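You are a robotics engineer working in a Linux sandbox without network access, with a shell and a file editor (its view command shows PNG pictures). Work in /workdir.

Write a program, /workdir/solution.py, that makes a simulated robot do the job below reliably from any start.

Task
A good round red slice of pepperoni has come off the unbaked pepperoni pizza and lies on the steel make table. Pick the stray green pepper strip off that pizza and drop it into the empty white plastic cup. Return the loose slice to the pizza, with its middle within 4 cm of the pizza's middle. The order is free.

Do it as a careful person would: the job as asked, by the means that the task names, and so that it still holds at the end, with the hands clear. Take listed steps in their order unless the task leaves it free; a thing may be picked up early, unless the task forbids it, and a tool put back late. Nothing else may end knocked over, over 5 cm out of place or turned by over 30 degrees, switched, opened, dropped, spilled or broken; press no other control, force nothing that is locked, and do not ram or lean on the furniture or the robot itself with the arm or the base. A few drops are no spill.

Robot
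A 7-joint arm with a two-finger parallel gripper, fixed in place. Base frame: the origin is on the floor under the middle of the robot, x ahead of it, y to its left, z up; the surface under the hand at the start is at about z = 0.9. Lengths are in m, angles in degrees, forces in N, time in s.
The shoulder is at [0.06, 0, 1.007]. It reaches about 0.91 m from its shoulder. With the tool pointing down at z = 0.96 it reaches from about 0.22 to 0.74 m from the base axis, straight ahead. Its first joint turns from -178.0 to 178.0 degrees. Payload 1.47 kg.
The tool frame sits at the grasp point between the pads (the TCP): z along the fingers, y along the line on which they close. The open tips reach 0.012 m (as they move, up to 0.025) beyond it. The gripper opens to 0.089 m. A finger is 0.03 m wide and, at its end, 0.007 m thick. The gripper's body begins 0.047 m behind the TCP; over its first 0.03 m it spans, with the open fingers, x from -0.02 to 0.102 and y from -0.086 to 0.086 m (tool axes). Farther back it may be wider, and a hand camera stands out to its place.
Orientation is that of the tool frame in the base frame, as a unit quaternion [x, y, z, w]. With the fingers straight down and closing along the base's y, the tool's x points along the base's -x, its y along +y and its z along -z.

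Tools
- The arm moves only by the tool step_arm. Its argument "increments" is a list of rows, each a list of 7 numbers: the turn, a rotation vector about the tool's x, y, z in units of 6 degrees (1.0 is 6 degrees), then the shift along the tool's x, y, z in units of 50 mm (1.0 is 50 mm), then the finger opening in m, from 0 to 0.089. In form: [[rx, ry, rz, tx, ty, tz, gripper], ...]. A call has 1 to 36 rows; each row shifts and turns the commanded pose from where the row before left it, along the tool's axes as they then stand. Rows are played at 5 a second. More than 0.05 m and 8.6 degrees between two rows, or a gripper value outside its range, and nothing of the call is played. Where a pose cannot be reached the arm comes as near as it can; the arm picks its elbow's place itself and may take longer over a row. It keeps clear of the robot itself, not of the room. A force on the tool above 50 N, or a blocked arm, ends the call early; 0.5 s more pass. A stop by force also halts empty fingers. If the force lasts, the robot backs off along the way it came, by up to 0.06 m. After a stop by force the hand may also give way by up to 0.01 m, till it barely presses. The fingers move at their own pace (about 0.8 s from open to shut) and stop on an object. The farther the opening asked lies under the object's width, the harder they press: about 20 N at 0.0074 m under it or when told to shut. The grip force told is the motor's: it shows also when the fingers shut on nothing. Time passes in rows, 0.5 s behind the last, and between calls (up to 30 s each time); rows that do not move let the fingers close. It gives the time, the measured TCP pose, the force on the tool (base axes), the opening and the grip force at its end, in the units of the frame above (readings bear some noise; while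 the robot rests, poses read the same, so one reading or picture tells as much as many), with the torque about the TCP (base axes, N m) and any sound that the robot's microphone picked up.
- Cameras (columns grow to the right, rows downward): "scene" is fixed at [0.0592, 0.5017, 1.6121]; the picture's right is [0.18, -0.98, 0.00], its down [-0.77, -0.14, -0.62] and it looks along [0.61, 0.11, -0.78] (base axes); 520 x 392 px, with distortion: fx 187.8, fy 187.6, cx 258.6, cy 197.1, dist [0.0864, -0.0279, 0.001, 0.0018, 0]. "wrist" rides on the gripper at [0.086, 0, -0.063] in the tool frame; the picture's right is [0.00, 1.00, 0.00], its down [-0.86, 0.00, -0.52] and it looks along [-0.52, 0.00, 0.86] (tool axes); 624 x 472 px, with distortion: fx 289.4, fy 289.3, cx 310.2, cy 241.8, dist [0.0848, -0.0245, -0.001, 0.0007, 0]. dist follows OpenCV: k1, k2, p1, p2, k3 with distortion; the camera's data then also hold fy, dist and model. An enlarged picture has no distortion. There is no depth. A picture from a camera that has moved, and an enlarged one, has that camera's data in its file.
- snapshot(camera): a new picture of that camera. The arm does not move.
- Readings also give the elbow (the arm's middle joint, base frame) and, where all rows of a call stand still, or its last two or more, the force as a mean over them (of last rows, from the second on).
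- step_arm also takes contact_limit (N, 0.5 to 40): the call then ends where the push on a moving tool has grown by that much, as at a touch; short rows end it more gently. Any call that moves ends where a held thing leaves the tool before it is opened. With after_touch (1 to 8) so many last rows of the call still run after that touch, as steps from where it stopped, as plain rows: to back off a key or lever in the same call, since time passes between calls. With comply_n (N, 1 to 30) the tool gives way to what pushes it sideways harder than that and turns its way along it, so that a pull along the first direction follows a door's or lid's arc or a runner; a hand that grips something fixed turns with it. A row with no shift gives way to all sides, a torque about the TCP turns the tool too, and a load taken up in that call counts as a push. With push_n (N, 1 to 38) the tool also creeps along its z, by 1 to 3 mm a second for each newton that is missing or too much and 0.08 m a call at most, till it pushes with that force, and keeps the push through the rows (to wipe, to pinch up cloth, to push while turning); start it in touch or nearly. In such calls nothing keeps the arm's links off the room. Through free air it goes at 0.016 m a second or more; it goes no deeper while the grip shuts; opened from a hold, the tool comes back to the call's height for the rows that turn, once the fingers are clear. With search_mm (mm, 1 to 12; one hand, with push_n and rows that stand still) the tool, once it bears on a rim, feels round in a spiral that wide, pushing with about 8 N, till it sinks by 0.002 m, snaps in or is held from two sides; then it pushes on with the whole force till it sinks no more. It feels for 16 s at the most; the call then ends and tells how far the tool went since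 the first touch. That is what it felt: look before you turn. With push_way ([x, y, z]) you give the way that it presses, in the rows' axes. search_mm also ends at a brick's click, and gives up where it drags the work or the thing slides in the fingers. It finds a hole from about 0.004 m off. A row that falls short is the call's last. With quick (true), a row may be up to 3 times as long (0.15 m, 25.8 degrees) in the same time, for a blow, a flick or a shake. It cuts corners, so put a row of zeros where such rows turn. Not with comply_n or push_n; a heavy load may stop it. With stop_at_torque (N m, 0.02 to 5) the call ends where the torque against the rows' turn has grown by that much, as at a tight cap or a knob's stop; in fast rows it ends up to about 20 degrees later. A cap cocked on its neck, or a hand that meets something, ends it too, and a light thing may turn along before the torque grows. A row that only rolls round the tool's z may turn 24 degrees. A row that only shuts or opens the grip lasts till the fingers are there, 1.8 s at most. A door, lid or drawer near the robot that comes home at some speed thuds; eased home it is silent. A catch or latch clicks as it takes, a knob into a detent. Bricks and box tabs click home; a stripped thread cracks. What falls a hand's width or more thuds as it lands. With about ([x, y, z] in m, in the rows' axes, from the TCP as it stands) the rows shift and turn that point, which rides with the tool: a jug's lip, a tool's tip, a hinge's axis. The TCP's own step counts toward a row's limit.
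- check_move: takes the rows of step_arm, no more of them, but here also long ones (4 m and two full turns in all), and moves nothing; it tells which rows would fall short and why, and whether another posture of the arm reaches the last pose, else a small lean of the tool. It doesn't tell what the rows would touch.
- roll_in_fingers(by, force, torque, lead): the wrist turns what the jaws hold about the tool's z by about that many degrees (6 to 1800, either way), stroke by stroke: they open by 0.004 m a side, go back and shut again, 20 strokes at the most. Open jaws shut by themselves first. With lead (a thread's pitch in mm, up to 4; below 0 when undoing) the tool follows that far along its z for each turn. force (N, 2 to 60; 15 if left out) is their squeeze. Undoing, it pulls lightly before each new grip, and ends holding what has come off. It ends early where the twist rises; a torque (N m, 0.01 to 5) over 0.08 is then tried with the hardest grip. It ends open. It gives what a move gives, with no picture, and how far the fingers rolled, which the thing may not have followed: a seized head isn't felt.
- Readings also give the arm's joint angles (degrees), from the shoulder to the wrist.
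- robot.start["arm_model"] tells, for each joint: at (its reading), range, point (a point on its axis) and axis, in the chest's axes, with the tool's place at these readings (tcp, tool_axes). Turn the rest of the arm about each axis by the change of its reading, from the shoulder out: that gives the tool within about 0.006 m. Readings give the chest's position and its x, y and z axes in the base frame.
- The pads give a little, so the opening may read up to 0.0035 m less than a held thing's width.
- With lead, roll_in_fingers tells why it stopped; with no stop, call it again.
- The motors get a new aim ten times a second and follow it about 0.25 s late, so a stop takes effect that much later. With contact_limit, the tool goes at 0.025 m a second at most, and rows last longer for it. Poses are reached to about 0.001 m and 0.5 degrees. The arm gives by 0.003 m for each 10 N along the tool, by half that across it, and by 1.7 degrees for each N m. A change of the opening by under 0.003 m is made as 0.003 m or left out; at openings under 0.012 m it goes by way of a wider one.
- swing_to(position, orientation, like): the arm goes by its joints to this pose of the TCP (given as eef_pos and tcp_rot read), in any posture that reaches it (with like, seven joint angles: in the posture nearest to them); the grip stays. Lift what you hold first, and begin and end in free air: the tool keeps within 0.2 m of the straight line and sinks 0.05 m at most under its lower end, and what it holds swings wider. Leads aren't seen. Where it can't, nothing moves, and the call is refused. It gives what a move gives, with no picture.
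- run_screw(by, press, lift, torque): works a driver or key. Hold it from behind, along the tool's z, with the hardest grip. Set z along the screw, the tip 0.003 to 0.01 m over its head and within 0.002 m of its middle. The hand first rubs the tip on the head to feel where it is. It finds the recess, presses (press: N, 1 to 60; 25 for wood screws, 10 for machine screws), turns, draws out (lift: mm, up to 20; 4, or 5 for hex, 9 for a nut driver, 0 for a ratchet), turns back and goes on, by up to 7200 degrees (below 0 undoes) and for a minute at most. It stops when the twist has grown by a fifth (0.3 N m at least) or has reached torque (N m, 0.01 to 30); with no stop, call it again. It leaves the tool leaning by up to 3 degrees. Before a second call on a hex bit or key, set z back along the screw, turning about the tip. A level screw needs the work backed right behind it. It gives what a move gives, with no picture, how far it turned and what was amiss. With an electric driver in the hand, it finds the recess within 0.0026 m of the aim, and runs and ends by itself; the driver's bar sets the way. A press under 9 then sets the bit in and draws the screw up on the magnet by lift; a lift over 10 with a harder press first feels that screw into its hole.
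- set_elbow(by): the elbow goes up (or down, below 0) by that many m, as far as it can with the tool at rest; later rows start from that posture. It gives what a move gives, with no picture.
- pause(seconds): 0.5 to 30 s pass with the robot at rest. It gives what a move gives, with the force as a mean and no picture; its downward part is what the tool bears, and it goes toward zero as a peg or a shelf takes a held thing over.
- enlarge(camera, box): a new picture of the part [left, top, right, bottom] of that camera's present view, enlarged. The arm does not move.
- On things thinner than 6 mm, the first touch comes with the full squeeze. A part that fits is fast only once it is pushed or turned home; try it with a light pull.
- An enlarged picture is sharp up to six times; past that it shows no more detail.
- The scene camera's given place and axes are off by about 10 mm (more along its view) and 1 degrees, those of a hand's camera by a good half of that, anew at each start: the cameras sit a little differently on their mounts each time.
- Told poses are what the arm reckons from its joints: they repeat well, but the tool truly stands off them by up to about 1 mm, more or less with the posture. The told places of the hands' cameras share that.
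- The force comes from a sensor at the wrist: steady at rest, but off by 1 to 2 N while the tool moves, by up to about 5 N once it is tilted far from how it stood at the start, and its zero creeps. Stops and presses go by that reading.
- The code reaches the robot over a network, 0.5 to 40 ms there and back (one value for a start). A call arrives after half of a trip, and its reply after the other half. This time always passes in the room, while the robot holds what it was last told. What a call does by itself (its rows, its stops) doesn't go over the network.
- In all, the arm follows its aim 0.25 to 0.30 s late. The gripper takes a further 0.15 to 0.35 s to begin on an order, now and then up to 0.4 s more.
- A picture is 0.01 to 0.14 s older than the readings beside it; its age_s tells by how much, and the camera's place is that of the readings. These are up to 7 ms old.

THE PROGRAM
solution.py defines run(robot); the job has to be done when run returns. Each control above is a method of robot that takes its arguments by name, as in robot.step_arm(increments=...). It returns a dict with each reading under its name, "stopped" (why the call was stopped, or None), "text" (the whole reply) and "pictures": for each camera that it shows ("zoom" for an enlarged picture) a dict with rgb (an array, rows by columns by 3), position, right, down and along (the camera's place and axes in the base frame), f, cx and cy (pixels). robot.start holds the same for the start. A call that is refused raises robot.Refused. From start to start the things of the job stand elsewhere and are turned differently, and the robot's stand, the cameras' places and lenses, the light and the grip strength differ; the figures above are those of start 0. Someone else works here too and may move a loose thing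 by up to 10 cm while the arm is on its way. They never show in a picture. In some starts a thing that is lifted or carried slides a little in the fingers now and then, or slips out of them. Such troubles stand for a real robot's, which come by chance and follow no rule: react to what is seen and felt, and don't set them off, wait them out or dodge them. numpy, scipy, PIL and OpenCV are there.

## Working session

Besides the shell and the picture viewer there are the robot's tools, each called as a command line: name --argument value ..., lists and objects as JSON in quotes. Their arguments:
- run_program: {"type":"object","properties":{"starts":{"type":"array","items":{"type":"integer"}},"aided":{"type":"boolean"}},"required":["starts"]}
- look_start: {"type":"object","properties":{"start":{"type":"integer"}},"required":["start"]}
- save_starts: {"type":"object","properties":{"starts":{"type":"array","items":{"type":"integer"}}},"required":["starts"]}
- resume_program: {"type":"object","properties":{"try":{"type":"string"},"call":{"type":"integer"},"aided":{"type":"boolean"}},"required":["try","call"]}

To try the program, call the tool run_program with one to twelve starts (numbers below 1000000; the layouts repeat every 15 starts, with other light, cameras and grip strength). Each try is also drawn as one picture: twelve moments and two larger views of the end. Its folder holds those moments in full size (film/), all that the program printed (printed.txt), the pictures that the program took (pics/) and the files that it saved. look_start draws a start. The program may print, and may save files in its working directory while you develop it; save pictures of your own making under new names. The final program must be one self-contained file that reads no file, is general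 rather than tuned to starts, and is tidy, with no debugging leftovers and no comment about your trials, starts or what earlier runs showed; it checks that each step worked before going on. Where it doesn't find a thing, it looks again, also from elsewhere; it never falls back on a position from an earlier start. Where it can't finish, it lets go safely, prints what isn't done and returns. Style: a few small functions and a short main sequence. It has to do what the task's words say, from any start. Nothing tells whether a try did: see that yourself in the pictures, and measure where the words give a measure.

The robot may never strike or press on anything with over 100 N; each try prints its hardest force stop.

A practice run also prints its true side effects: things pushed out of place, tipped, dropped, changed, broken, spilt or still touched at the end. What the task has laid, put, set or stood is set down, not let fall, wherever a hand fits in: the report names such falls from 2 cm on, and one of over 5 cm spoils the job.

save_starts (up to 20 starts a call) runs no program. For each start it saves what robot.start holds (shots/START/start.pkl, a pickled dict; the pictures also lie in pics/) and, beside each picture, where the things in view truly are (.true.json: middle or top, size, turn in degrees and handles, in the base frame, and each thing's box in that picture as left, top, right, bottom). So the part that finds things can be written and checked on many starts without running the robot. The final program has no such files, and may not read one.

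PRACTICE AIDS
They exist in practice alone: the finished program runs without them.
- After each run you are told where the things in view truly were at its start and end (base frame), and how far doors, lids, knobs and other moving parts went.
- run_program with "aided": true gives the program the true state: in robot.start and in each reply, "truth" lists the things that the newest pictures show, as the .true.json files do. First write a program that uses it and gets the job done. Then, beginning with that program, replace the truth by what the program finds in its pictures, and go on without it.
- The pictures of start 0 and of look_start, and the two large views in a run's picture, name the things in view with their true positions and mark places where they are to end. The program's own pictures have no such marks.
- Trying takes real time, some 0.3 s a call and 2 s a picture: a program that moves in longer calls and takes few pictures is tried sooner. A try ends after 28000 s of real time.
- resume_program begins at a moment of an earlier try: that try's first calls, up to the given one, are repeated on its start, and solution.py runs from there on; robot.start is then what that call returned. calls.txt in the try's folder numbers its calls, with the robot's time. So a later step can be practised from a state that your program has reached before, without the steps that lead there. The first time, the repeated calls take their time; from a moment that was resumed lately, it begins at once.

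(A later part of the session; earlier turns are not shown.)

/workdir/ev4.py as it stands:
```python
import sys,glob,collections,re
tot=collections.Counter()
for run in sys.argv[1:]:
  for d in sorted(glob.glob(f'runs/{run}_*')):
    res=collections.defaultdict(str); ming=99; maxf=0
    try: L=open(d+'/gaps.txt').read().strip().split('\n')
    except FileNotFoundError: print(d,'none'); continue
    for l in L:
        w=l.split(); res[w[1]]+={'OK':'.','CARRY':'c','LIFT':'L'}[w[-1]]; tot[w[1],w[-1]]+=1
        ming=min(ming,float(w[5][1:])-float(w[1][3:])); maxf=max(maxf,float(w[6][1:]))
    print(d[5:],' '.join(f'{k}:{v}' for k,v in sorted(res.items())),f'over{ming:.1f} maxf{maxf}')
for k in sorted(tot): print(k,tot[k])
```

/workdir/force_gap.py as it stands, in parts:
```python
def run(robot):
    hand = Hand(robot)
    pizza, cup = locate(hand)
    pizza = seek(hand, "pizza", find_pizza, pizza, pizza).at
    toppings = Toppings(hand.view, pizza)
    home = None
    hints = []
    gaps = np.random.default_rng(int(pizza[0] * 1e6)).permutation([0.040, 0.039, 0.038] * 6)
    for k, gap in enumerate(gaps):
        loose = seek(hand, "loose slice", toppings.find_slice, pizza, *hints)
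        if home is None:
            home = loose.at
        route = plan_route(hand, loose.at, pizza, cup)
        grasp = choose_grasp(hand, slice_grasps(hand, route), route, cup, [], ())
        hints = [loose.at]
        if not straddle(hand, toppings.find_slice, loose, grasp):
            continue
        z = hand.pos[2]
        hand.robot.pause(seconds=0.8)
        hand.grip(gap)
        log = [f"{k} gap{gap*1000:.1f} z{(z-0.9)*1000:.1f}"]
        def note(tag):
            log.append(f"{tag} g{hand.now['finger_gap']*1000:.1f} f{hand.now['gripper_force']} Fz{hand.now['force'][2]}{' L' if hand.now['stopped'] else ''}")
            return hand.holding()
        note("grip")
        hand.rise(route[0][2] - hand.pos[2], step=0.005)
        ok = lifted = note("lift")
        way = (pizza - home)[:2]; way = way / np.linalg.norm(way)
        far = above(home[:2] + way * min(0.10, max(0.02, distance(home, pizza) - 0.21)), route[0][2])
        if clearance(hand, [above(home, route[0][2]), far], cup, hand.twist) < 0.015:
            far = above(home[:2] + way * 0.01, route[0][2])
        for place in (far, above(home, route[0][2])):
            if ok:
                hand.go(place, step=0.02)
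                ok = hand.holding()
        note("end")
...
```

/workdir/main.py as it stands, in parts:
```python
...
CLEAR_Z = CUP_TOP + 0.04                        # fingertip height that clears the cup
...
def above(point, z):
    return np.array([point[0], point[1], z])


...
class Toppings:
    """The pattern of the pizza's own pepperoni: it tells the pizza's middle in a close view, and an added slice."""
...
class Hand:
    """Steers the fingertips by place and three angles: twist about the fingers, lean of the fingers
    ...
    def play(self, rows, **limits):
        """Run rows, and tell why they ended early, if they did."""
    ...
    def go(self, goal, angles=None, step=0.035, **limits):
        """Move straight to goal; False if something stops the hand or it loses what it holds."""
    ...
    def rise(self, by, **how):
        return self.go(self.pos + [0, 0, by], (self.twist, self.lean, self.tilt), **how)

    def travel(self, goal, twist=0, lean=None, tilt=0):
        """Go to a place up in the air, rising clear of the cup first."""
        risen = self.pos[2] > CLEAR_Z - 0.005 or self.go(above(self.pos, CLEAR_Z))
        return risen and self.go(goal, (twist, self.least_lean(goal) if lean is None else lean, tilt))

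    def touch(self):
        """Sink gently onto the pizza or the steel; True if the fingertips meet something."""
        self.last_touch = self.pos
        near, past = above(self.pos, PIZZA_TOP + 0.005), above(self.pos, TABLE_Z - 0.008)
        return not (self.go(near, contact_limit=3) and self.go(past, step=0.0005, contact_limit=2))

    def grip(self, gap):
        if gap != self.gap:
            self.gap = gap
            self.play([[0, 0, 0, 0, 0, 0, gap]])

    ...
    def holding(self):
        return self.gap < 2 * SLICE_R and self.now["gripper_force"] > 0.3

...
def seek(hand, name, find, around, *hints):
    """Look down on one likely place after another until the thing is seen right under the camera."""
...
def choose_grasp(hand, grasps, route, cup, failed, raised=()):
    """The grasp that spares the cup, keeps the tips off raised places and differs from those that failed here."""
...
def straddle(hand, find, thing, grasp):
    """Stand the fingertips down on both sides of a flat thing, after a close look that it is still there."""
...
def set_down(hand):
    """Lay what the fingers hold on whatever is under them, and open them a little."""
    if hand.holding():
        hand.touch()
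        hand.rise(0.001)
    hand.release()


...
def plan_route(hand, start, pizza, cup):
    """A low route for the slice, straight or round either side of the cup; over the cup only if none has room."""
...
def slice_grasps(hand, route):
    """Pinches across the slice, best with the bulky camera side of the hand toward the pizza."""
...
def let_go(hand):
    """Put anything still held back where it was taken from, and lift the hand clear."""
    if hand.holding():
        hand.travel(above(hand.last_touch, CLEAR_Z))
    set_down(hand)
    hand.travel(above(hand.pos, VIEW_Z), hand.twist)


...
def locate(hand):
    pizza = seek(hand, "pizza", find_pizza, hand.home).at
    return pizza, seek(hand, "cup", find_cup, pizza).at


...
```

run_program --starts '[220,221,222,223,224,225,226,227,228,229,230,231]'

```text
start 220: the program ran to its end; ended at 908 s after 403 calls; force stops 0; side effects: none; picture: runs/035_start220/film.png
truly, at the start (base frame, m): green pepper strip middle [0.323, 0.419, 0.916], turned -51.0 degrees; cheese cup middle [0.746, 0.303, 0.945], turned 8.0 degrees; pepperoni slice middle [0.571, 0.182, 0.901], turned 106.0 degrees; unbaked pepperoni pizza middle [0.327, 0.494, 0.909], turned 20.0 degrees; pizza screen middle [0.327, 0.494, 0.902], turned -45.0 degrees
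truly, at the end (base frame, m): green pepper strip middle [0.323, 0.419, 0.916], turned -51.0 degrees; cheese cup middle [0.746, 0.303, 0.945], turned 8.0 degrees; pepperoni slice middle [0.569, 0.183, 0.901], turned 114.0 degrees; unbaked pepperoni pizza middle [0.327, 0.494, 0.909], turned 20.0 degrees; takeaway wing box lid middle [0.685, 0.091, 0.958], turned to -0.0 degrees (shut 0.0, open 150.0); takeaway wing box middle [0.686, 0.092, 0.92], turned -45.0 degrees
truly, parts that move: make table right drawer slides from 0 (shut) to 343 (open) mm: 0 at the start, 0 to 0 on the way, 0 at the end; infrared thermometer button slides from 0 (shut) to 2 (open) mm: -0 at the start, -0 to -0 on the way, -0 at the end; takeaway wing box lid turns from 0 (shut) to 150 (open) degrees: -0 at the start, -0 to -0 on the way, -0 at the end; ticket print button slides from 0 (shut) to 2 (open) mm: -0 at the start, -0 to -0 on the way, -0 at the end

start 221: the program ran to its end; ended at 797 s after 404 calls; force stops 0; side effects: none; picture: runs/035_start221/film.png
truly, at the start (base frame, m): green pepper strip middle [0.167, 0.365, 0.916], turned -51.0 degrees; cheese cup middle [0.396, 0.273, 0.945], turned -152.0 degrees; pepperoni slice middle [0.525, 0.165, 0.901], turned -160.0 degrees; unbaked pepperoni pizza middle [0.17, 0.439, 0.909], turned 20.0 degrees
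truly, at the end (base frame, m): green pepper strip middle [0.167, 0.365, 0.916], turned -51.0 degrees; cheese cup middle [0.396, 0.273, 0.945], turned -152.0 degrees; pepperoni slice middle [0.525, 0.165, 0.901], turned -156.0 degrees; unbaked pepperoni pizza middle [0.17, 0.439, 0.909], turned 20.0 degrees; takeaway wing box lid middle [0.65, -0.015, 0.958], turned to -0.0 degrees (shut 0.0, open 150.0); takeaway wing box middle [0.651, -0.014, 0.92], turned -45.0 degrees; infrared thermometer middle [0.48, 0.517, 0.916], turned 155.0 degrees; infrared thermometer button middle [0.488, 0.536, 0.935], slid to -0.0 (shut 0.0, open 0.002); ticket print button middle [0.855, 0.375, 0.966], slid to -0.0 (shut 0.0, open 0.002)
truly, parts that move: make table right drawer slides from 0 (shut) to 343 (open) mm: 0 at the start, 0 to 0 on the way, 0 at the end; infrared thermometer button slides from 0 (shut) to 2 (open) mm: -0 at the start, -0 to -0 on the way, -0 at the end; takeaway wing box lid turns from 0 (shut) to 150 (open) degrees: -0 at the start, -0 to -0 on the way, -0 at the end; ticket print button slides from 0 (shut) to 2 (open) mm: -0 at the start, -0 to -0 on the way, -0 at the end

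start 222: the program ran to its end; ended at 763 s after 357 calls; force stops 0; side effects: none; picture: runs/035_start222/film.png
truly, at the start (base frame, m): green pepper strip middle [0.224, 0.377, 0.916], turned -51.0 degrees; cheese cup middle [0.539, 0.125, 0.945], turned -133.0 degrees; pepperoni slice middle [0.461, 0.248, 0.901], turned 127.0 degrees; unbaked pepperoni pizza middle [0.228, 0.451, 0.909], turned 20.0 degrees; pizza screen middle [0.228, 0.451, 0.902], turned -45.0 degrees
truly, at the end (base frame, m): green pepper strip middle [0.224, 0.377, 0.916], turned -51.0 degrees; cheese cup middle [0.539, 0.125, 0.945], turned -133.0 degrees; pepperoni slice middle [0.458, 0.243, 0.901], turned 128.0 degrees; unbaked pepperoni pizza middle [0.228, 0.451, 0.909], turned 20.0 degrees; takeaway wing box lid middle [0.65, -0.015, 0.958], turned to -0.0 degrees (shut 0.0, open 150.0); infrared thermometer middle [0.537, 0.529, 0.916], turned 155.0 degrees; infrared thermometer button middle [0.546, 0.548, 0.935], slid to -0.0 (shut 0.0, open 0.002); pizza screen middle [0.228, 0.451, 0.902], turned -45.0 degrees; takeaway wing box middle [0.651, -0.014, 0.92], turned -45.0 degrees; make table right drawer middle [0.29, 0.361, 0.764], slid to 0.0 (shut 0.0, open 0.343); ticket print button middle [0.855, 0.375, 0.966], slid to -0.0 (shut 0.0, open 0.002)
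truly, parts that move: make table right drawer slides from 0 (shut) to 343 (open) mm: 0 at the start, 0 to 0 on the way, 0 at the end; infrared thermometer button slides from 0 (shut) to 2 (open) mm: -0 at the start, -0 to -0 on the way, -0 at the end; takeaway wing box lid turns from 0 (shut) to 150 (open) degrees: -0 at the start, -0 to -0 on the way, -0 at the end; ticket print button slides from 0 (shut) to 2 (open) mm: -0 at the start, -0 to -0 on the way, -0 at the end; pizza box lid turns from 0 (shut) to 115 (open) degrees: -0 at the start, -0 to -0 on the way, -0 at the end

start 223: the program ran to its end; ended at 835 s after 397 calls; force stops 0; side effects: none; picture: runs/035_start223/film.png
truly, at the start (base frame, m): green pepper strip middle [0.157, 0.515, 0.916], turned -51.0 degrees; cheese cup middle [0.496, 0.482, 0.945], turned 25.0 degrees; pepperoni slice middle [0.323, 0.247, 0.901], turned -28.0 degrees; unbaked pepperoni pizza middle [0.16, 0.589, 0.909], turned 20.0 degrees
truly, at the end (base frame, m): green pepper strip middle [0.157, 0.515, 0.916], turned -51.0 degrees; cheese cup middle [0.496, 0.482, 0.945], turned 25.0 degrees; pepperoni slice middle [0.322, 0.247, 0.901], turned -22.0 degrees; unbaked pepperoni pizza middle [0.16, 0.589, 0.909], turned 20.0 degrees; make table right drawer middle [0.29, 0.432, 0.764], slid to 0.0 (shut 0.0, open 0.343); takeaway wing box lid middle [0.65, 0.056, 0.958], turned to -0.0 degrees (shut 0.0, open 150.0); takeaway wing box middle [0.651, 0.057, 0.92], turned -45.0 degrees; pizza screen middle [0.16, 0.589, 0.902], turned -45.0 degrees
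truly, parts that move: make table right drawer slides from 0 (shut) to 343 (open) mm: 0 at the start, 0 to 0 on the way, 0 at the end; infrared thermometer button slides from 0 (shut) to 2 (open) mm: -0 at the start, -0 to -0 on the way, -0 at the end; takeaway wing box lid turns from 0 (shut) to 150 (open) degrees: -0 at the start, -0 to -0 on the way, -0 at the end

start 224: the program ran to its end; ended at 871 s after 404 calls; force stops 0; side effects: none; picture: runs/035_start224/film.png
truly, at the start (base frame, m): green pepper strip middle [0.261, 0.459, 0.916], turned -51.0 degrees; cheese cup middle [0.582, 0.185, 0.945], turned 78.0 degrees; pepperoni slice middle [0.396, 0.163, 0.901], turned -81.0 degrees; unbaked pepperoni pizza middle [0.264, 0.533, 0.909], turned 20.0 degrees; pizza screen middle [0.264, 0.533, 0.902], turned -45.0 degrees
truly, at the end (base frame, m): green pepper strip middle [0.261, 0.459, 0.916], turned -51.0 degrees; cheese cup middle [0.582, 0.185, 0.945], turned 78.0 degrees; pepperoni slice middle [0.392, 0.165, 0.901], turned -88.0 degrees; unbaked pepperoni pizza middle [0.264, 0.533, 0.909], turned 20.0 degrees; takeaway wing box lid middle [0.685, 0.02, 0.958], turned to -0.0 degrees (shut 0.0, open 150.0); takeaway wing box middle [0.686, 0.021, 0.92], turned -45.0 degrees; make table right drawer middle [0.326, 0.397, 0.764], slid to 0.0 (shut 0.0, open 0.343); pizza screen middle [0.264, 0.533, 0.902], turned -45.0 degrees
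truly, parts that move: make table right drawer slides from 0 (shut) to 343 (open) mm: 0 at the start, 0 to 0 on the way, 0 at the end; infrared thermometer button slides from 0 (shut) to 2 (open) mm: -0 at the start, -0 to -0 on the way, -0 at the end; takeaway wing box lid turns from 0 (shut) to 150 (open) degrees: -0 at the start, -0 to -0 on the way, -0 at the end

start 225: the program ran to its end; ended at 896 s after 403 calls; force stops 0; side effects: none; picture: runs/035_start225/film.png
truly, at the start (base frame, m): green pepper strip middle [0.301, 0.428, 0.916], turned -51.0 degrees; cheese cup middle [0.653, 0.349, 0.945], turned 40.0 degrees; pepperoni slice middle [0.488, 0.194, 0.901], turned 86.0 degrees; unbaked pepperoni pizza middle [0.305, 0.503, 0.909], turned 20.0 degrees; pizza screen middle [0.305, 0.503, 0.902], turned -45.0 degrees
truly, at the end (base frame, m): green pepper strip middle [0.301, 0.428, 0.916], turned -51.0 degrees; cheese cup middle [0.653, 0.349, 0.945], turned 40.0 degrees; pepperoni slice middle [0.487, 0.194, 0.901], turned 79.0 degrees; unbaked pepperoni pizza middle [0.305, 0.503, 0.909], turned 20.0 degrees; takeaway wing box lid middle [0.72, -0.015, 0.958], turned to -0.0 degrees (shut 0.0, open 150.0); takeaway wing box middle [0.721, -0.014, 0.92], turned -45.0 degrees; pizza screen middle [0.305, 0.503, 0.902], turned -45.0 degrees
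truly, parts that move: make table right drawer slides from 0 (shut) to 343 (open) mm: 0 at the start, 0 to 0 on the way, 0 at the end; infrared thermometer button slides from 0 (shut) to 2 (open) mm: -0 at the start, -0 to -0 on the way, -0 at the end; ticket print button slides from 0 (shut) to 2 (open) mm: -0 at the start, -0 to -0 on the way, -0 at the end; takeaway wing box lid turns from 0 (shut) to 150 (open) degrees: -0 at the start, -0 to -0 on the way, -0 at the end; ticket printer lid turns from 0 (shut) to 88 (open) degrees: -0 at the start, -0 to -0 on the way, -0 at the end

start 226: the program ran to its end; ended at 818 s after 371 calls; force stops 0; side effects: none; picture: runs/035_start226/film.png
truly, at the start (base frame, m): green pepper strip middle [0.355, 0.387, 0.916], turned -51.0 degrees; cheese cup middle [0.686, 0.263, 0.945], turned 14.0 degrees; pepperoni slice middle [0.568, 0.316, 0.901], turned 143.0 degrees; unbaked pepperoni pizza middle [0.358, 0.462, 0.909], turned 20.0 degrees
truly, at the end (base frame, m): green pepper strip middle [0.355, 0.387, 0.916], turned -51.0 degrees; cheese cup middle [0.686, 0.263, 0.945], turned 14.0 degrees; pepperoni slice middle [0.568, 0.319, 0.901], turned 156.0 degrees; unbaked pepperoni pizza middle [0.358, 0.462, 0.909], turned 20.0 degrees; infrared thermometer middle [0.668, 0.54, 0.916], turned 155.0 degrees; infrared thermometer button middle [0.676, 0.559, 0.935], slid to -0.0 (shut 0.0, open 0.002); pizza screen middle [0.358, 0.462, 0.902], turned -45.0 degrees; takeaway wing box lid middle [0.72, 0.056, 0.958], turned to -0.0 degrees (shut 0.0, open 150.0); takeaway wing box middle [0.721, 0.057, 0.92], turned -45.0 degrees; ticket print button middle [0.926, 0.445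, 0.966], slid to -0.0 (shut 0.0, open 0.002)
truly, parts that move: make table right drawer slides from 0 (shut) to 343 (open) mm: 0 at the start, 0 to 0 on the way, 0 at the end; infrared thermometer button slides from 0 (shut) to 2 (open) mm: -0 at the start, -0 to -0 on the way, -0 at the end; takeaway wing box lid turns from 0 (shut) to 150 (open) degrees: -0 at the start, -0 to -0 on the way, -0 at the end; ticket print button slides from 0 (shut) to 2 (open) mm: -0 at the start, -0 to -0 on the way, -0 at the end

start 227: the program ran to its end; ended at 861 s after 366 calls; force stops 0; side effects: none; picture: runs/035_start227/film.png
truly, at the start (base frame, m): green pepper strip middle [0.324, 0.348, 0.916], turned -51.0 degrees; cheese cup middle [0.622, 0.27, 0.945], turned 151.0 degrees; pepperoni slice middle [0.571, 0.142, 0.901], turned 23.0 degrees; unbaked pepperoni pizza middle [0.327, 0.422, 0.909], turned 20.0 degrees; pizza screen middle [0.327, 0.422, 0.902], turned -45.0 degrees; takeaway wing box lid middle [0.685, 0.021, 0.958], turned to -0.0 degrees (shut 0.0, open 150.0)
truly, at the end (base frame, m): green pepper strip middle [0.324, 0.348, 0.916], turned -51.0 degrees; cheese cup middle [0.622, 0.27, 0.945], turned 151.0 degrees; pepperoni slice middle [0.566, 0.138, 0.901], turned 20.0 degrees; unbaked pepperoni pizza middle [0.327, 0.422, 0.909], turned 20.0 degrees; takeaway wing box lid middle [0.685, 0.021, 0.958], turned to -0.0 degrees (shut 0.0, open 150.0); takeaway wing box middle [0.686, 0.021, 0.92], turned -45.0 degrees; infrared thermometer middle [0.636, 0.5, 0.916], turned 155.0 degrees; infrared thermometer button middle [0.645, 0.519, 0.935], slid to -0.0 (shut 0.0, open 0.002); pizza screen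 middle [0.327, 0.422, 0.902], turned -45.0 degrees; ticket print button middle [0.89, 0.41, 0.966], slid to -0.0 (shut 0.0, open 0.002)
truly, parts that move: takeaway wing box lid turns from 0 (shut) to 150 (open) degrees: -0 at the start, -0 to -0 on the way, -0 at the end; make table right drawer slides from 0 (shut) to 343 (open) mm: 0 at the start, 0 to 0 on the way, 0 at the end; infrared thermometer button slides from 0 (shut) to 2 (open) mm: -0 at the start, -0 to -0 on the way, -0 at the end; ticket print button slides from 0 (shut) to 2 (open) mm: -0 at the start, -0 to -0 on the way, -0 at the end

start 228: the program ran to its end; ended at 811 s after 384 calls; force stops 0; side effects: none; picture: runs/035_start228/film.png
truly, at the start (base frame, m): green pepper strip middle [0.175, 0.497, 0.916], turned -51.0 degrees; cheese cup middle [0.576, 0.483, 0.945], turned -178.0 degrees; pepperoni slice middle [0.4, 0.405, 0.901], turned -38.0 degrees; unbaked pepperoni pizza middle [0.178, 0.571, 0.909], turned 20.0 degrees
truly, at the end (base frame, m): green pepper strip middle [0.175, 0.497, 0.916], turned -51.0 degrees; cheese cup middle [0.576, 0.483, 0.945], turned -178.0 degrees; pepperoni slice middle [0.399, 0.402, 0.901], turned -25.0 degrees; unbaked pepperoni pizza middle [0.178, 0.571, 0.909], turned 20.0 degrees; infrared thermometer middle [0.487, 0.649, 0.916], turned 155.0 degrees; infrared thermometer button middle [0.496, 0.668, 0.935], slid to -0.0 (shut 0.0, open 0.002); pizza screen middle [0.178, 0.571, 0.902], turned -45.0 degrees; make table right drawer middle [0.326, 0.397, 0.764], slid to 0.0 (shut 0.0, open 0.343)
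truly, parts that move: infrared thermometer button slides from 0 (shut) to 2 (open) mm: -0 at the start, -0 to -0 on the way, -0 at the end; make table right drawer slides from 0 (shut) to 343 (open) mm: 0 at the start, 0 to 0 on the way, 0 at the end; ticket print button slides from 0 (shut) to 2 (open) mm: -0 at the start, -0 to -0 on the way, -0 at the end

start 229: the program ran to its end; ended at 951 s after 404 calls; force stops 0; side effects: none; picture: runs/035_start229/film.png
truly, at the start (base frame, m): green pepper strip middle [0.263, 0.461, 0.916], turned -51.0 degrees; cheese cup middle [0.551, 0.292, 0.945], turned 12.0 degrees; pepperoni slice middle [0.524, 0.145, 0.901], turned 23.0 degrees; unbaked pepperoni pizza middle [0.266, 0.535, 0.909], turned 20.0 degrees; pizza screen middle [0.266, 0.535, 0.902], turned -45.0 degrees
truly, at the end (base frame, m): green pepper strip middle [0.263, 0.461, 0.916], turned -51.0 degrees; cheese cup middle [0.551, 0.292, 0.945], turned 12.0 degrees; pepperoni slice middle [0.522, 0.146, 0.901], turned 22.0 degrees; unbaked pepperoni pizza middle [0.266, 0.535, 0.909], turned 20.0 degrees; takeaway wing box lid middle [0.685, 0.021, 0.958], turned to -0.0 degrees (shut 0.0, open 150.0); takeaway wing box middle [0.686, 0.021, 0.92], turned -45.0 degrees
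truly, parts that move: make table right drawer slides from 0 (shut) to 343 (open) mm: 0 at the start, 0 to 0 on the way, 0 at the end; infrared thermometer button slides from 0 (shut) to 2 (open) mm: -0 at the start, -0 to -0 on the way, -0 at the end; takeaway wing box lid turns from 0 (shut) to 150 (open) degrees: -0 at the start, -0 to -0 on the way, -0 at the end; ticket print button slides from 0 (shut) to 2 (open) mm: -0 at the start, -0 to -0 on the way, -0 at the end

start 230: the program ran to its end; ended at 903 s after 403 calls; force stops 0; side effects: none; picture: runs/035_start230/film.png
truly, at the start (base frame, m): green pepper strip middle [0.218, 0.453, 0.916], turned -51.0 degrees; cheese cup middle [0.619, 0.282, 0.945], turned -111.0 degrees; pepperoni slice middle [0.463, 0.149, 0.901], turned 114.0 degrees; unbaked pepperoni pizza middle [0.222, 0.528, 0.909], turned 20.0 degrees
truly, at the end (base frame, m): green pepper strip middle [0.218, 0.453, 0.916], turned -51.0 degrees; cheese cup middle [0.619, 0.282, 0.945], turned -111.0 degrees; pepperoni slice middle [0.461, 0.151, 0.901], turned 106.0 degrees; unbaked pepperoni pizza middle [0.222, 0.528, 0.909], turned 20.0 degrees; takeaway wing box lid middle [0.72, -0.015, 0.958], turned to -0.0 degrees (shut 0.0, open 150.0); takeaway wing box middle [0.721, -0.014, 0.92], turned -45.0 degrees; make table right drawer middle [0.361, 0.361, 0.764], slid to 0.0 (shut 0.0, open 0.343)
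truly, parts that move: make table right drawer slides from 0 (shut) to 343 (open) mm: 0 at the start, 0 to 0 on the way, 0 at the end; infrared thermometer button slides from 0 (shut) to 2 (open) mm: -0 at the start, -0 to -0 on the way, -0 at the end; takeaway wing box lid turns from 0 (shut) to 150 (open) degrees: -0 at the start, -0 to -0 on the way, -0 at the end; ticket print button slides from 0 (shut) to 2 (open) mm: -0 at the start, -0 to -0 on the way, -0 at the end

start 231: the program ran to its end; ended at 918 s after 403 calls; force stops 0; side effects: none; picture: runs/035_start231/film.png
truly, at the start (base frame, m): green pepper strip middle [0.204, 0.402, 0.916], turned -51.0 degrees; cheese cup middle [0.696, 0.294, 0.945], turned 83.0 degrees; pepperoni slice middle [0.53, 0.182, 0.901], turned 17.0 degrees; unbaked pepperoni pizza middle [0.208, 0.477, 0.909], turned 20.0 degrees; takeaway wing box lid middle [0.685, 0.021, 0.958], turned to -0.0 degrees (shut 0.0, open 150.0); takeaway wing box middle [0.686, 0.021, 0.92], turned -45.0 degrees
truly, at the end (base frame, m): green pepper strip middle [0.204, 0.402, 0.916], turned -51.0 degrees; cheese cup middle [0.696, 0.294, 0.945], turned 83.0 degrees; pepperoni slice middle [0.53, 0.183, 0.901], turned 6.0 degrees; unbaked pepperoni pizza middle [0.208, 0.477, 0.909], turned 20.0 degrees; takeaway wing box lid middle [0.685, 0.021, 0.958], turned to -0.0 degrees (shut 0.0, open 150.0); takeaway wing box middle [0.686, 0.021, 0.92], turned -45.0 degrees; infrared thermometer middle [0.517, 0.555, 0.916], turned 155.0 degrees; infrared thermometer button middle [0.526, 0.574, 0.935], slid to -0.0 (shut 0.0, open 0.002)
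truly, parts that move: takeaway wing box lid turns from 0 (shut) to 150 (open) degrees: -0 at the start, -0 to -0 on the way, -0 at the end; make table right drawer slides from 0 (shut) to 343 (open) mm: 0 at the start, 0 to 0 on the way, 0 at the end; infrared thermometer button slides from 0 (shut) to 2 (open) mm: -0 at the start, -0 to -0 on the way, -0 at the end; ticket print button slides from 0 (shut) to 2 (open) mm: -0 at the start, -0 to -0 on the way, -0 at the end; ticket printer lid turns from 0 (shut) to 88 (open) degrees: -0 at the start, -0 to -0 on the way, -0 at the end
```

```bash
cd /workdir; python3 ev4.py 035; grep -h -v OK runs/035_start22[267]/gaps.txt | head -30
```

```text
035_start220 gap38.0:...... gap39.0:...... gap40.0:...... over0.3 maxf4.0
035_start221 gap38.0:...... gap39.0:...... gap40.0:...... over0.3 maxf3.0
035_start222 gap38.0:...... gap39.0:L..LL. gap40.0:LLL.LL over-2.4 maxf18.0
035_start223 gap38.0:..L... gap39.0:...... gap40.0:...... over-0.8 maxf3.3
035_start224 gap38.0:...... gap39.0:...... gap40.0:...... over0.3 maxf3.8
035_start225 gap38.0:...... gap39.0:...... gap40.0:...... over0.4 maxf3.4
035_start226 gap38.0:L....c gap39.0:.L.... gap40.0:L..LL. over-4.9 maxf19.1
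035_start227 gap38.0:....L. gap39.0:.c.... gap40.0:.cLLcL over0.3 maxf16.0
035_start228 gap38.0:L..... gap39.0:...... gap40.0:..c.cc over0.5 maxf3.1
035_start229 gap38.0:...... gap39.0:...... gap40.0:...... over0.3 maxf2.9
035_start230 gap38.0:...... gap39.0:...... gap40.0:...... over0.3 maxf3.3
035_start231 gap38.0:...... gap39.0:...... gap40.0:...... over0.7 maxf3.6
('gap38.0', 'CARRY') 1
('gap38.0', 'LIFT') 4
('gap38.0', 'OK') 67
('gap39.0', 'CARRY') 1
('gap39.0', 'LIFT') 4
('gap39.0', 'OK') 67
('gap40.0', 'CARRY') 5
('gap40.0', 'LIFT') 11
('gap40.0', 'OK') 56
0 gap40.0 z-1.8 | grip g37.6 f18.0 Fz7.4 | lift g39.2 f0.1 Fz-0.3 L | end g39.2 f0.1 Fz-0.3 L LIFT
1 gap39.0 z-1.7 | grip g38.4 f7.5 Fz3.8 | lift g38.8 f0.1 Fz0.1 L | end g38.8 f0.1 Fz0.1 L LIFT
4 gap40.0 z-1.6 | grip g40.8 f2.0 Fz2.5 | lift g40.0 f0.1 Fz-0.3 | end g40.0 f0.1 Fz-0.3 LIFT
10 gap39.0 z-1.6 | grip g39.6 f1.4 Fz2.8 | lift g38.8 f0.0 Fz-0.4 | end g38.8 f0.0 Fz-0.4 LIFT
11 gap40.0 z-1.5 | grip g40.8 f2.0 Fz2.3 | lift g40.0 f0.0 Fz-0.6 | end g40.0 f0.0 Fz-0.6 LIFT
13 gap40.0 z-1.6 | grip g40.8 f1.9 Fz2.9 | lift g40.0 f0.0 Fz-0.6 | end g40.0 f0.0 Fz-0.6 LIFT
14 gap39.0 z-1.8 | grip g39.6 f1.7 Fz3.2 | lift g39.6 f0.1 Fz-0.7 L | end g39.6 f0.1 Fz-0.7 L LIFT
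17 gap40.0 z-1.7 | grip g40.4 f1.6 Fz2.1 | lift g40.0 f0.2 Fz-0.4 | end g40.0 f0.2 Fz-0.4 LIFT
0 gap40.0 z-1.6 | grip g39.7 f7.2 Fz2.5 | lift g40.3 f0.0 Fz-0.2 L | end g40.3 f0.0 Fz-0.2 L LIFT
3 gap38.0 z-1.6 | grip g39.1 f3.0 Fz3.1 | lift g38.3 f0.1 Fz0.1 | end g38.3 f0.1 Fz0.1 LIFT
4 gap39.0 z-1.6 | grip g38.9 f9.6 Fz3.5 | lift g38.9 f0.0 Fz0.2 L | end g38.9 f0.0 Fz0.2 L LIFT
11 gap40.0 z-1.5 | grip g40.3 f1.9 Fz3.0 | lift g40.0 f0.1 Fz-0.2 | end g40.0 f0.1 Fz-0.2 LIFT
13 gap38.0 z-1.3 | grip g38.9 f2.3 Fz2.7 | lift g38.3 f1.0 Fz0.0 | end g38.0 f0.0 Fz0.0 L CARRY
14 gap40.0 z-1.5 | grip g37.1 f19.1 Fz3.9 | lift g39.7 f0.1 Fz0.2 L | end g39.7 f0.1 Fz0.2 L LIFT
2 gap40.0 z-1.3 | grip g40.8 f1.0 Fz3.0 | lift g40.3 f1.1 Fz0.5 | end g40.0 f0.1 Fz0.9 L CARRY
5 gap39.0 z-1.1 | grip g39.5 f2.5 Fz3.2 | lift g39.3 f1.5 Fz0.6 | end g38.5 f0.1 Fz0.8 L CARRY
9 gap40.0 z-1.3 | grip g40.8 f2.5 Fz3.2 | lift g37.7 f0.2 Fz0.7 L | end g37.7 f0.2 Fz0.7 L LIFT
11 gap40.0 z-1.1 | grip g49.1 f0.0 Fz2.4 | lift g39.5 f0.0 Fz0.3 L | end g39.5 f0.0 Fz0.3 L LIFT
12 gap40.0 z-1.1 | grip g40.3 f1.6 Fz3.1 | lift g40.0 f0.7 Fz0.3 | end g39.5 f0.0 Fz1.0 L CARRY
14 gap40.0 z-1.1 | grip g40.3 f1.0 Fz1.8 L | lift g40.0 f0.1 Fz0.5 | end g40.0 f0.1 Fz0.5 LIFT
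15 gap38.0 z-1.2 | grip g39.3 f2.7 Fz3.4 | lift g36.4 f0.0 Fz0.9 L | end g36.4 f0.0 Fz0.9 L LIFT
```

```bash
cd /workdir && python3 - <<'E'
s=open('force_gap.py').read()
s=s.replace('permutation([0.040, 0.039, 0.038] * 6)','permutation([1, 2, 3] * 8)')
s=s.replace('''        hand.grip(gap)
        log = [f"{k} gap{gap*1000:.1f} z''','''        for g in {1: [0.0385], 2: [0.0445, 0.0385], 3: [0.0455, 0.042, 0.0385]}[gap]:
            hand.grip(g)
        log = [f"{k} gap{gap:.1f} z''')
s=s.replace('''        note("grip")
''','''        note("grip")
        hand.play([[0, 0, 0, 0, 0, 0, hand.gap]] * 2)
        note("wait")
''')
open('force_gap2.py','w').write(s)
E
cat main.py force_gap2.py > solution.py
```

```text
(no output)
```

run_program --starts '[200,209,222,226,227]'

```text
start 200: the program ran to its end; ended at 1218 s after 579 calls; force stops 0; side effects: none; picture: runs/036_start200/film.png
truly, at the start (base frame, m): green pepper strip middle [0.218, 0.453, 0.916], turned -51.0 degrees; cheese cup middle [0.619, 0.282, 0.945], turned -111.0 degrees; pepperoni slice middle [0.463, 0.149, 0.901], turned 114.0 degrees; unbaked pepperoni pizza middle [0.222, 0.528, 0.909], turned 20.0 degrees
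truly, at the end (base frame, m): green pepper strip middle [0.218, 0.453, 0.916], turned -51.0 degrees; cheese cup middle [0.619, 0.282, 0.945], turned -111.0 degrees; pepperoni slice middle [0.461, 0.149, 0.901], turned 105.0 degrees; unbaked pepperoni pizza middle [0.222, 0.528, 0.909], turned 20.0 degrees; takeaway wing box lid middle [0.72, -0.015, 0.958], turned to -0.0 degrees (shut 0.0, open 150.0); takeaway wing box middle [0.721, -0.014, 0.92], turned -45.0 degrees
truly, parts that move: make table right drawer slides from 0 (shut) to 343 (open) mm: 0 at the start, 0 to 0 on the way, 0 at the end; infrared thermometer button slides from 0 (shut) to 2 (open) mm: -0 at the start, -0 to -0 on the way, -0 at the end; takeaway wing box lid turns from 0 (shut) to 150 (open) degrees: -0 at the start, -0 to -0 on the way, -0 at the end; ticket print button slides from 0 (shut) to 2 (open) mm: -0 at the start, -0 to -0 on the way, -0 at the end

start 209: the program ran to its end; ended at 1092 s after 530 calls; force stops 0; side effects: pepperoni broken; picture: runs/036_start209/film.png
truly, at the start (base frame, m): green pepper strip middle [0.261, 0.459, 0.916], turned -51.0 degrees; cheese cup middle [0.582, 0.185, 0.945], turned 78.0 degrees; pepperoni slice middle [0.396, 0.163, 0.901], turned -81.0 degrees; unbaked pepperoni pizza middle [0.264, 0.533, 0.909], turned 20.0 degrees
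truly, at the end (base frame, m): green pepper strip middle [0.261, 0.459, 0.916], turned -51.0 degrees; cheese cup middle [0.582, 0.185, 0.945], turned 78.0 degrees; pepperoni slice middle [0.394, 0.165, 0.901], turned -88.0 degrees; unbaked pepperoni pizza middle [0.264, 0.533, 0.909], turned 20.0 degrees; takeaway wing box lid middle [0.685, 0.021, 0.958], turned to -0.0 degrees (shut 0.0, open 150.0); takeaway wing box middle [0.686, 0.021, 0.92], turned -45.0 degrees; make table right drawer middle [0.326, 0.397, 0.764], slid to 0.0 (shut 0.0, open 0.343); pizza screen middle [0.264, 0.533, 0.902], turned -45.0 degrees
truly, parts that move: make table right drawer slides from 0 (shut) to 343 (open) mm: 0 at the start, 0 to 0 on the way, 0 at the end; infrared thermometer button slides from 0 (shut) to 2 (open) mm: -0 at the start, -0 to -0 on the way, -0 at the end; takeaway wing box lid turns from 0 (shut) to 150 (open) degrees: -0 at the start, -0 to -0 on the way, -0 at the end; ticket print button slides from 0 (shut) to 2 (open) mm: -0 at the start, -0 to -0 on the way, -0 at the end

start 222: the program ran to its end; ended at 1089 s after 527 calls; force stops 0; side effects: none; picture: runs/036_start222/film.png
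truly, at the start (base frame, m): green pepper strip middle [0.224, 0.377, 0.916], turned -51.0 degrees; cheese cup middle [0.539, 0.125, 0.945], turned -133.0 degrees; pepperoni slice middle [0.461, 0.248, 0.901], turned 127.0 degrees; unbaked pepperoni pizza middle [0.228, 0.451, 0.909], turned 20.0 degrees; pizza screen middle [0.228, 0.451, 0.902], turned -45.0 degrees
truly, at the end (base frame, m): green pepper strip middle [0.224, 0.377, 0.916], turned -51.0 degrees; cheese cup middle [0.539, 0.125, 0.945], turned -133.0 degrees; pepperoni slice middle [0.461, 0.246, 0.901], turned 127.0 degrees; unbaked pepperoni pizza middle [0.228, 0.451, 0.909], turned 20.0 degrees; pizza screen middle [0.228, 0.451, 0.902], turned -45.0 degrees; infrared thermometer middle [0.537, 0.529, 0.916], turned 155.0 degrees; infrared thermometer button middle [0.546, 0.548, 0.935], slid to -0.0 (shut 0.0, open 0.002); make table right drawer middle [0.29, 0.361, 0.764], slid to 0.0 (shut 0.0, open 0.343)
truly, parts that move: make table right drawer slides from 0 (shut) to 343 (open) mm: 0 at the start, 0 to 0 on the way, 0 at the end; infrared thermometer button slides from 0 (shut) to 2 (open) mm: -0 at the start, -0 to -0 on the way, -0 at the end; takeaway wing box lid turns from 0 (shut) to 150 (open) degrees: -0 at the start, -0 to -0 on the way, -0 at the end; ticket print button slides from 0 (shut) to 2 (open) mm: -0 at the start, -0 to -0 on the way, -0 at the end; pizza box lid turns from 0 (shut) to 115 (open) degrees: -0 at the start, -0 to -0 on the way, -0 at the end

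start 226: the program ran to its end; ended at 1205 s after 565 calls; force stops 0; side effects: none; picture: runs/036_start226/film.png
truly, at the start (base frame, m): green pepper strip middle [0.355, 0.387, 0.916], turned -51.0 degrees; cheese cup middle [0.686, 0.263, 0.945], turned 14.0 degrees; pepperoni slice middle [0.568, 0.316, 0.901], turned 143.0 degrees; unbaked pepperoni pizza middle [0.358, 0.462, 0.909], turned 20.0 degrees
truly, at the end (base frame, m): green pepper strip middle [0.355, 0.387, 0.916], turned -51.0 degrees; cheese cup middle [0.686, 0.263, 0.945], turned 14.0 degrees; pepperoni slice middle [0.568, 0.319, 0.901], turned 156.0 degrees; unbaked pepperoni pizza middle [0.358, 0.462, 0.909], turned 20.0 degrees; infrared thermometer middle [0.668, 0.54, 0.916], turned 155.0 degrees; infrared thermometer button middle [0.676, 0.559, 0.935], slid to -0.0 (shut 0.0, open 0.002); pizza screen middle [0.358, 0.462, 0.902], turned -45.0 degrees; takeaway wing box lid middle [0.72, 0.056, 0.958], turned to -0.0 degrees (shut 0.0, open 150.0); takeaway wing box middle [0.721, 0.057, 0.92], turned -45.0 degrees; ticket print button middle [0.926, 0.445, 0.966], slid to -0.0 (shut 0.0, open 0.002)
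truly, parts that move: make table right drawer slides from 0 (shut) to 343 (open) mm: 0 at the start, 0 to 0 on the way, 0 at the end; infrared thermometer button slides from 0 (shut) to 2 (open) mm: -0 at the start, -0 to -0 on the way, -0 at the end; takeaway wing box lid turns from 0 (shut) to 150 (open) degrees: -0 at the start, -0 to -0 on the way, -0 at the end; ticket print button slides from 0 (shut) to 2 (open) mm: -0 at the start, -0 to -0 on the way, -0 at the end

start 227: the program ran to its end; ended at 1208 s after 536 calls; force stops 0; side effects: none; picture: runs/036_start227/film.png
truly, at the start (base frame, m): green pepper strip middle [0.324, 0.348, 0.916], turned -51.0 degrees; cheese cup middle [0.622, 0.27, 0.945], turned 151.0 degrees; pepperoni slice middle [0.571, 0.142, 0.901], turned 23.0 degrees; unbaked pepperoni pizza middle [0.327, 0.422, 0.909], turned 20.0 degrees; pizza screen middle [0.327, 0.422, 0.902], turned -45.0 degrees; takeaway wing box lid middle [0.685, 0.021, 0.958], turned to -0.0 degrees (shut 0.0, open 150.0)
truly, at the end (base frame, m): green pepper strip middle [0.324, 0.348, 0.916], turned -51.0 degrees; cheese cup middle [0.622, 0.27, 0.945], turned 151.0 degrees; pepperoni slice middle [0.567, 0.142, 0.901], turned 21.0 degrees; unbaked pepperoni pizza middle [0.327, 0.422, 0.909], turned 20.0 degrees; takeaway wing box lid middle [0.685, 0.021, 0.958], turned to -0.0 degrees (shut 0.0, open 150.0); takeaway wing box middle [0.686, 0.021, 0.92], turned -45.0 degrees; infrared thermometer middle [0.636, 0.5, 0.916], turned 155.0 degrees; infrared thermometer button middle [0.645, 0.519, 0.935], slid to -0.0 (shut 0.0, open 0.002); pizza screen middle [0.327, 0.422, 0.902], turned -45.0 degrees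; ticket print button middle [0.89, 0.41, 0.966], slid to -0.0 (shut 0.0, open 0.002)
truly, parts that move: takeaway wing box lid turns from 0 (shut) to 150 (open) degrees: -0 at the start, -0 to -0 on the way, -0 at the end; make table right drawer slides from 0 (shut) to 343 (open) mm: 0 at the start, 0 to 0 on the way, 0 at the end; infrared thermometer button slides from 0 (shut) to 2 (open) mm: -0 at the start, -0 to -0 on the way, -0 at the end; ticket print button slides from 0 (shut) to 2 (open) mm: -0 at the start, -0 to -0 on the way, -0 at the end
```

```bash
cd /workdir && python3 ev4.py 036; cut -c1-150 runs/036_start209/gaps.txt; grep -h -v OK runs/036_start22[27]/gaps.txt | cut -c1-150 | head -24
```

```text
036_start200 gap1.0:c....... gap2.0:........ gap3.0:........ over33.7 maxf7.1
036_start209 gap1.0:cc.c.... gap2.0:...cL..L gap3.0:cL...LL. over33.0 maxf3.8
036_start222 gap1.0:.Lc.cLc. gap2.0:....LL.. gap3.0:L...L.cc over32.6 maxf13.5
036_start226 gap1.0:......cc gap2.0:........ gap3.0:..c...c. over32.1 maxf15.0
036_start227 gap1.0:c.L...c. gap2.0:.cL.L.L. gap3.0:...c...c over33.9 maxf7.1
('gap1.0', 'CARRY') 11
('gap1.0', 'LIFT') 3
('gap1.0', 'OK') 26
('gap2.0', 'CARRY') 2
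('gap2.0', 'LIFT') 7
('gap2.0', 'OK') 31
('gap3.0', 'CARRY') 7
('gap3.0', 'LIFT') 5
('gap3.0', 'OK') 28
0 gap2.0 z-1.8 | grip g38.9 f2.9 Fz5.4 | wait g38.9 f2.3 Fz5.4 | lift g38.9 f1.9 Fz-0.3 | end g38.5 f1.9 Fz0.0 OK
1 gap2.0 z-1.5 | grip g38.2 f2.1 Fz3.2 | wait g38.2 f2.3 Fz3.2 | lift g38.2 f2.5 Fz-0.1 | end g38.2 f1.4 Fz-0.1 OK
2 gap1.0 z-1.5 | grip g38.5 f3.2 Fz4.4 | wait g38.5 f2.8 Fz4.4 | lift g38.2 f1.7 Fz0.0 | end g37.1 f0.1 Fz0.1 L CARRY
3 gap1.0 z-1.4 | grip g39.2 f1.0 Fz1.2 L | wait g39.2 f0.5 Fz0.4 | lift g39.2 f1.2 Fz-0.1 | end g39.2 f0.3 Fz-0.2 CARRY
4 gap2.0 z-1.4 | grip g36.0 f2.9 Fz1.5 L | wait g39.6 f0.5 Fz0.1 | lift g39.2 f0.7 Fz-0.2 | end g39.2 f0.9 Fz-0.3 OK
5 gap1.0 z-1.3 | grip g35.6 f2.2 Fz0.4 L | wait g39.2 f0.3 Fz-0.3 | lift g39.2 f0.4 Fz-0.2 | end g39.2 f1.0 Fz-0.1 OK
6 gap2.0 z-1.5 | grip g38.9 f0.1 Fz2.9 | wait g38.9 f1.7 Fz4.3 | lift g38.5 f0.7 Fz-0.4 | end g38.2 f0.0 Fz-0.3 L CARRY
7 gap1.0 z-1.5 | grip g39.2 f1.1 Fz2.7 | wait g39.2 f0.3 Fz2.7 | lift g39.2 f0.8 Fz-0.5 | end g39.2 f0.3 Fz-0.6 CARRY
8 gap3.0 z-1.5 | grip g47.5 f1.0 Fz3.5 | wait g40.0 f2.1 Fz6.9 | lift g39.2 f0.6 Fz-0.4 | end g39.2 f0.0 Fz-0.5 CARRY
9 gap2.0 z-1.5 | grip g38.9 f0.7 Fz3.5 | wait g38.9 f1.3 Fz3.6 | lift g38.5 f0.0 Fz-0.5 | end g38.5 f0.0 Fz-0.5 LIFT
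10 gap1.0 z-1.4 | grip g39.2 f0.9 Fz2.8 | wait g39.2 f0.9 Fz2.9 | lift g39.2 f0.6 Fz-0.4 | end g39.2 f1.0 Fz-0.3 OK
11 gap1.0 z-1.4 | grip g39.2 f0.7 Fz3.1 | wait g39.2 f0.7 Fz3.1 | lift g39.2 f1.1 Fz-0.4 | end g39.2 f1.1 Fz-0.2 OK
12 gap2.0 z-1.4 | grip g36.0 f2.6 Fz4.2 | wait g39.2 f0.0 Fz3.5 | lift g39.2 f0.5 Fz-0.3 | end g39.2 f0.7 Fz-0.1 OK
13 gap3.0 z-1.3 | grip g38.9 f0.0 Fz5.3 | wait g39.6 f0.2 Fz3.3 | lift g39.2 f0.1 Fz-0.3 | end g39.2 f0.1 Fz-0.3 LIFT
14 gap1.0 z-1.6 | grip g39.2 f1.1 Fz2.3 | wait g39.2 f0.1 Fz2.3 | lift g39.2 f1.3 Fz-0.5 | end g39.2 f1.0 Fz-0.2 OK
15 gap3.0 z-1.7 | grip g36.7 f2.2 Fz4.8 | wait g36.7 f1.8 Fz4.7 | lift g36.4 f0.8 Fz-0.3 | end g36.4 f1.1 Fz-0.2 OK
16 gap2.0 z-1.6 | grip g38.9 f0.0 Fz3.5 | wait g39.2 f1.1 Fz3.5 | lift g39.2 f1.2 Fz0.1 | end g39.2 f0.5 Fz0.0 OK
17 gap3.0 z-1.3 | grip g36.0 f3.2 Fz4.7 | wait g39.2 f0.0 Fz3.9 | lift g39.2 f0.5 Fz0.0 | end g39.2 f0.6 Fz0.0 OK
18 gap3.0 z-1.3 | grip g38.9 f0.0 Fz3.7 | wait g39.2 f0.5 Fz3.6 | lift g39.2 f0.9 Fz-0.3 | end g39.2 f0.8 Fz-0.1 OK
19 gap1.0 z-1.5 | grip g39.2 f0.7 Fz3.0 | wait g39.2 f0.1 Fz3.0 | lift g39.2 f0.4 Fz-0.3 | end g39.2 f0.7 Fz-0.3 OK
20 gap2.0 z-1.5 | grip g39.2 f0.0 Fz3.4 | wait g39.6 f0.3 Fz3.1 | lift g39.2 f0.0 Fz-0.6 | end g39.2 f0.0 Fz-0.6 LIFT
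21 gap3.0 z-1.4 | grip g36.4 f3.8 Fz5.1 | wait g39.2 f0.0 Fz3.7 | lift g39.2 f0.1 Fz-0.5 | end g39.2 f0.1 Fz-0.5 LIFT
22 gap3.0 z-1.6 | grip g39.2 f0.0 Fz4.1 | wait g39.2 f0.3 Fz3.8 | lift g39.2 f0.2 Fz-0.3 | end g39.2 f0.2 Fz-0.3 LIFT
23 gap3.0 z-1.5 | grip g38.9 f1.2 Fz4.3 | wait g38.9 f2.1 Fz4.2 | lift g38.9 f1.2 Fz-0.4 | end g38.9 f1.4 Fz-0.1 OK
2 gap1.0 z-1.5 | grip g39.6 f1.5 Fz1.0 L | wait g39.6 f1.8 Fz0.1 | lift g38.8 f0.0 Fz-0.2 | end g38.8 f0.0 Fz-0.2 LIFT
3 gap1.0 z-1.7 | grip g33.6 f13.5 Fz4.6 | wait g39.2 f1.0 Fz0.7 L | lift g38.8 f0.9 Fz-0.6 | end g39.2 f0.2 Fz-0.5 CARRY
8 gap3.0 z-1.9 | grip g36.8 f4.1 Fz1.2 L | wait g46.8 f1.4 Fz-0.2 L | lift g39.6 f0.2 Fz-0.5 | end g39.6 f0.2 Fz-0.5 LIFT
9 gap1.0 z-1.4 | grip g37.2 f11.6 Fz4.6 | wait g39.2 f1.1 Fz0.7 L | lift g38.8 f1.0 Fz-0.6 | end g38.8 f0.3 Fz-0.7 CARRY
11 gap1.0 z-1.5 | grip g36.8 f13.5 Fz1.5 | wait g38.8 f0.4 Fz0.4 L | lift g38.8 f0.0 Fz-0.4 | end g38.8 f0.0 Fz-0.4 LIFT
12 gap2.0 z-1.8 | grip g48.0 f1.9 Fz2.8 | wait g36.4 f2.1 Fz0.3 L | lift g39.6 f0.1 Fz-0.5 | end g39.6 f0.1 Fz-0.5 LIFT
13 gap1.0 z-1.6 | grip g38.4 f0.0 Fz0.4 L | wait g38.8 f0.5 Fz-0.1 | lift g38.8 f0.7 Fz-0.3 | end g38.4 f0.1 Fz0.0 CARRY
14 gap2.0 z-1.8 | grip g39.2 f1.5 Fz1.0 L | wait g39.2 f1.7 Fz0.2 | lift g38.8 f0.1 Fz-0.3 | end g38.8 f0.1 Fz-0.3 LIFT
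18 gap3.0 z-1.6 | grip g36.4 f3.2 Fz3.9 | wait g39.2 f0.0 Fz3.1 | lift g39.6 f0.3 Fz-0.2 | end g39.6 f0.3 Fz-0.2 LIFT
20 gap3.0 z-1.6 | grip g38.8 f0.9 Fz3.1 | wait g38.8 f0.8 Fz3.1 | lift g39.2 f1.7 Fz-0.3 | end g38.4 f0.0 Fz-0.1 CARRY
23 gap3.0 z-1.9 | grip g38.8 f1.3 Fz1.0 L | wait g38.8 f0.7 Fz0.3 | lift g38.8 f0.7 Fz-0.4 | end g38.4 f0.0 Fz-0.3 CARRY
1 gap2.0 z-1.3 | grip g37.2 f4.1 Fz4.7 | wait g37.2 f3.7 Fz4.5 | lift g36.9 f3.3 Fz0.6 | end g38.5 f0.0 Fz0.4 L CARRY
2 gap2.0 z-1.2 | grip g39.5 f5.2 Fz4.0 | wait g39.3 f4.0 Fz5.5 | lift g38.0 f0.1 Fz0.0 L | end g38.0 f0.1 Fz0.0 L LIFT
7 gap1.0 z-1.2 | grip g42.4 f4.4 Fz6.4 | wait g38.5 f2.3 Fz3.6 | lift g38.0 f1.9 Fz0.3 | end g37.2 f0.1 Fz0.4 L CARRY
8 gap2.0 z-1.3 | grip g42.1 f7.1 Fz5.1 | wait g47.6 f2.7 Fz5.7 | lift g48.4 f0.1 Fz0.5 L | end g48.4 f0.1 Fz0.5 L LIFT
10 gap1.0 z-1.2 | grip g38.5 f4.4 Fz2.6 | wait g40.0 f0.6 Fz1.4 L | lift g38.5 f0.0 Fz0.4 | end g38.5 f0.0 Fz0.4 LIFT
14 gap2.0 z-1.1 | grip g38.5 f1.5 Fz5.2 | wait g38.5 f1.9 Fz5.1 | lift g37.7 f0.0 Fz0.8 L | end g37.7 f0.0 Fz0.8 L LIFT
15 gap3.0 z-1.2 | grip g39.3 f1.4 Fz2.0 L | wait g39.3 f1.3 Fz0.7 | lift g39.3 f1.3 Fz0.7 | end g38.5 f0.0 Fz0.9 CARRY
21 gap3.0 z-1.3 | grip g38.5 f2.1 Fz5.9 | wait g38.7 f2.3 Fz6.2 | lift g38.0 f1.1 Fz1.0 | end g37.2 f0.0 Fz1.0 L CARRY
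22 gap1.0 z-1.3 | grip g38.7 f1.5 Fz3.7 | wait g38.7 f1.9 Fz3.9 | lift g38.7 f1.2 Fz1.1 | end g38.0 f0.0 Fz1.0 L CARRY
```

```bash
cd /workdir && cat > force_air.py <<'E'


def run(robot):
    hand = Hand(robot)
    pizza, cup = locate(hand)
    pizza = seek(hand, "pizza", find_pizza, pizza, pizza).at
    toppings = Toppings(hand.view, pizza)
    loose = seek(hand, "loose slice", toppings.find_slice, pizza)
    route = plan_route(hand, loose.at, pizza, cup)
    grasp = choose_grasp(hand, slice_grasps(hand, route), route, cup, [], ())
    def close(tag):
        t = hand.now["clock"]
        hand.grip(0.040)
        n = hand.now
        s = f"{tag} t{n['clock']-t:.1f} g{n['finger_gap']*1000:.1f} f{n['gripper_force']} Fz{n['force'][2]}{' L' if n['stopped'] else ''}"
        hand.play([[0, 0, 0, 0, 0, 0, 0.040]])
        n = hand.now
        s += f" > g{n['finger_gap']*1000:.1f} f{n['gripper_force']} Fz{n['force'][2]}{' L' if n['stopped'] else ''}"
        open("gaps.txt", "a").write(s + "\n")
    way = (pizza - loose.at); way[2] = 0; way /= np.linalg.norm(way)
    bare = loose.at + 0.055 * way
    hand.travel(above(bare, CLEAR_Z), grasp.twist)
    for k in range(10):
        hand.grip(0.052); close("air")
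    hand.grip(0.052)
    hand.go(above(bare, 0.92))
    for k in range(10):
        hand.touch(); close("steel"); hand.rise(0.005); hand.grip(0.052)
    for k in range(24):
        up = (0, 0.0006, 0.0012)[k % 3]
        loose = seek(hand, "loose slice", toppings.find_slice, pizza, loose.at)
        if not straddle(hand, toppings.find_slice, loose, grasp): continue
        if up: hand.rise(up)
        close(f"slice{up*1000:.1f}")
        hand.rise(0.02, step=0.005)
        n = hand.now
        open("gaps.txt", "a").write(f"     lift g{n['finger_gap']*1000:.1f} f{n['gripper_force']} {'held' if hand.holding() else 'LOST'}\n")
        set_down(hand)
    let_go(hand)
E
cat main.py force_air.py > solution.py
```

```text
(no output)
```

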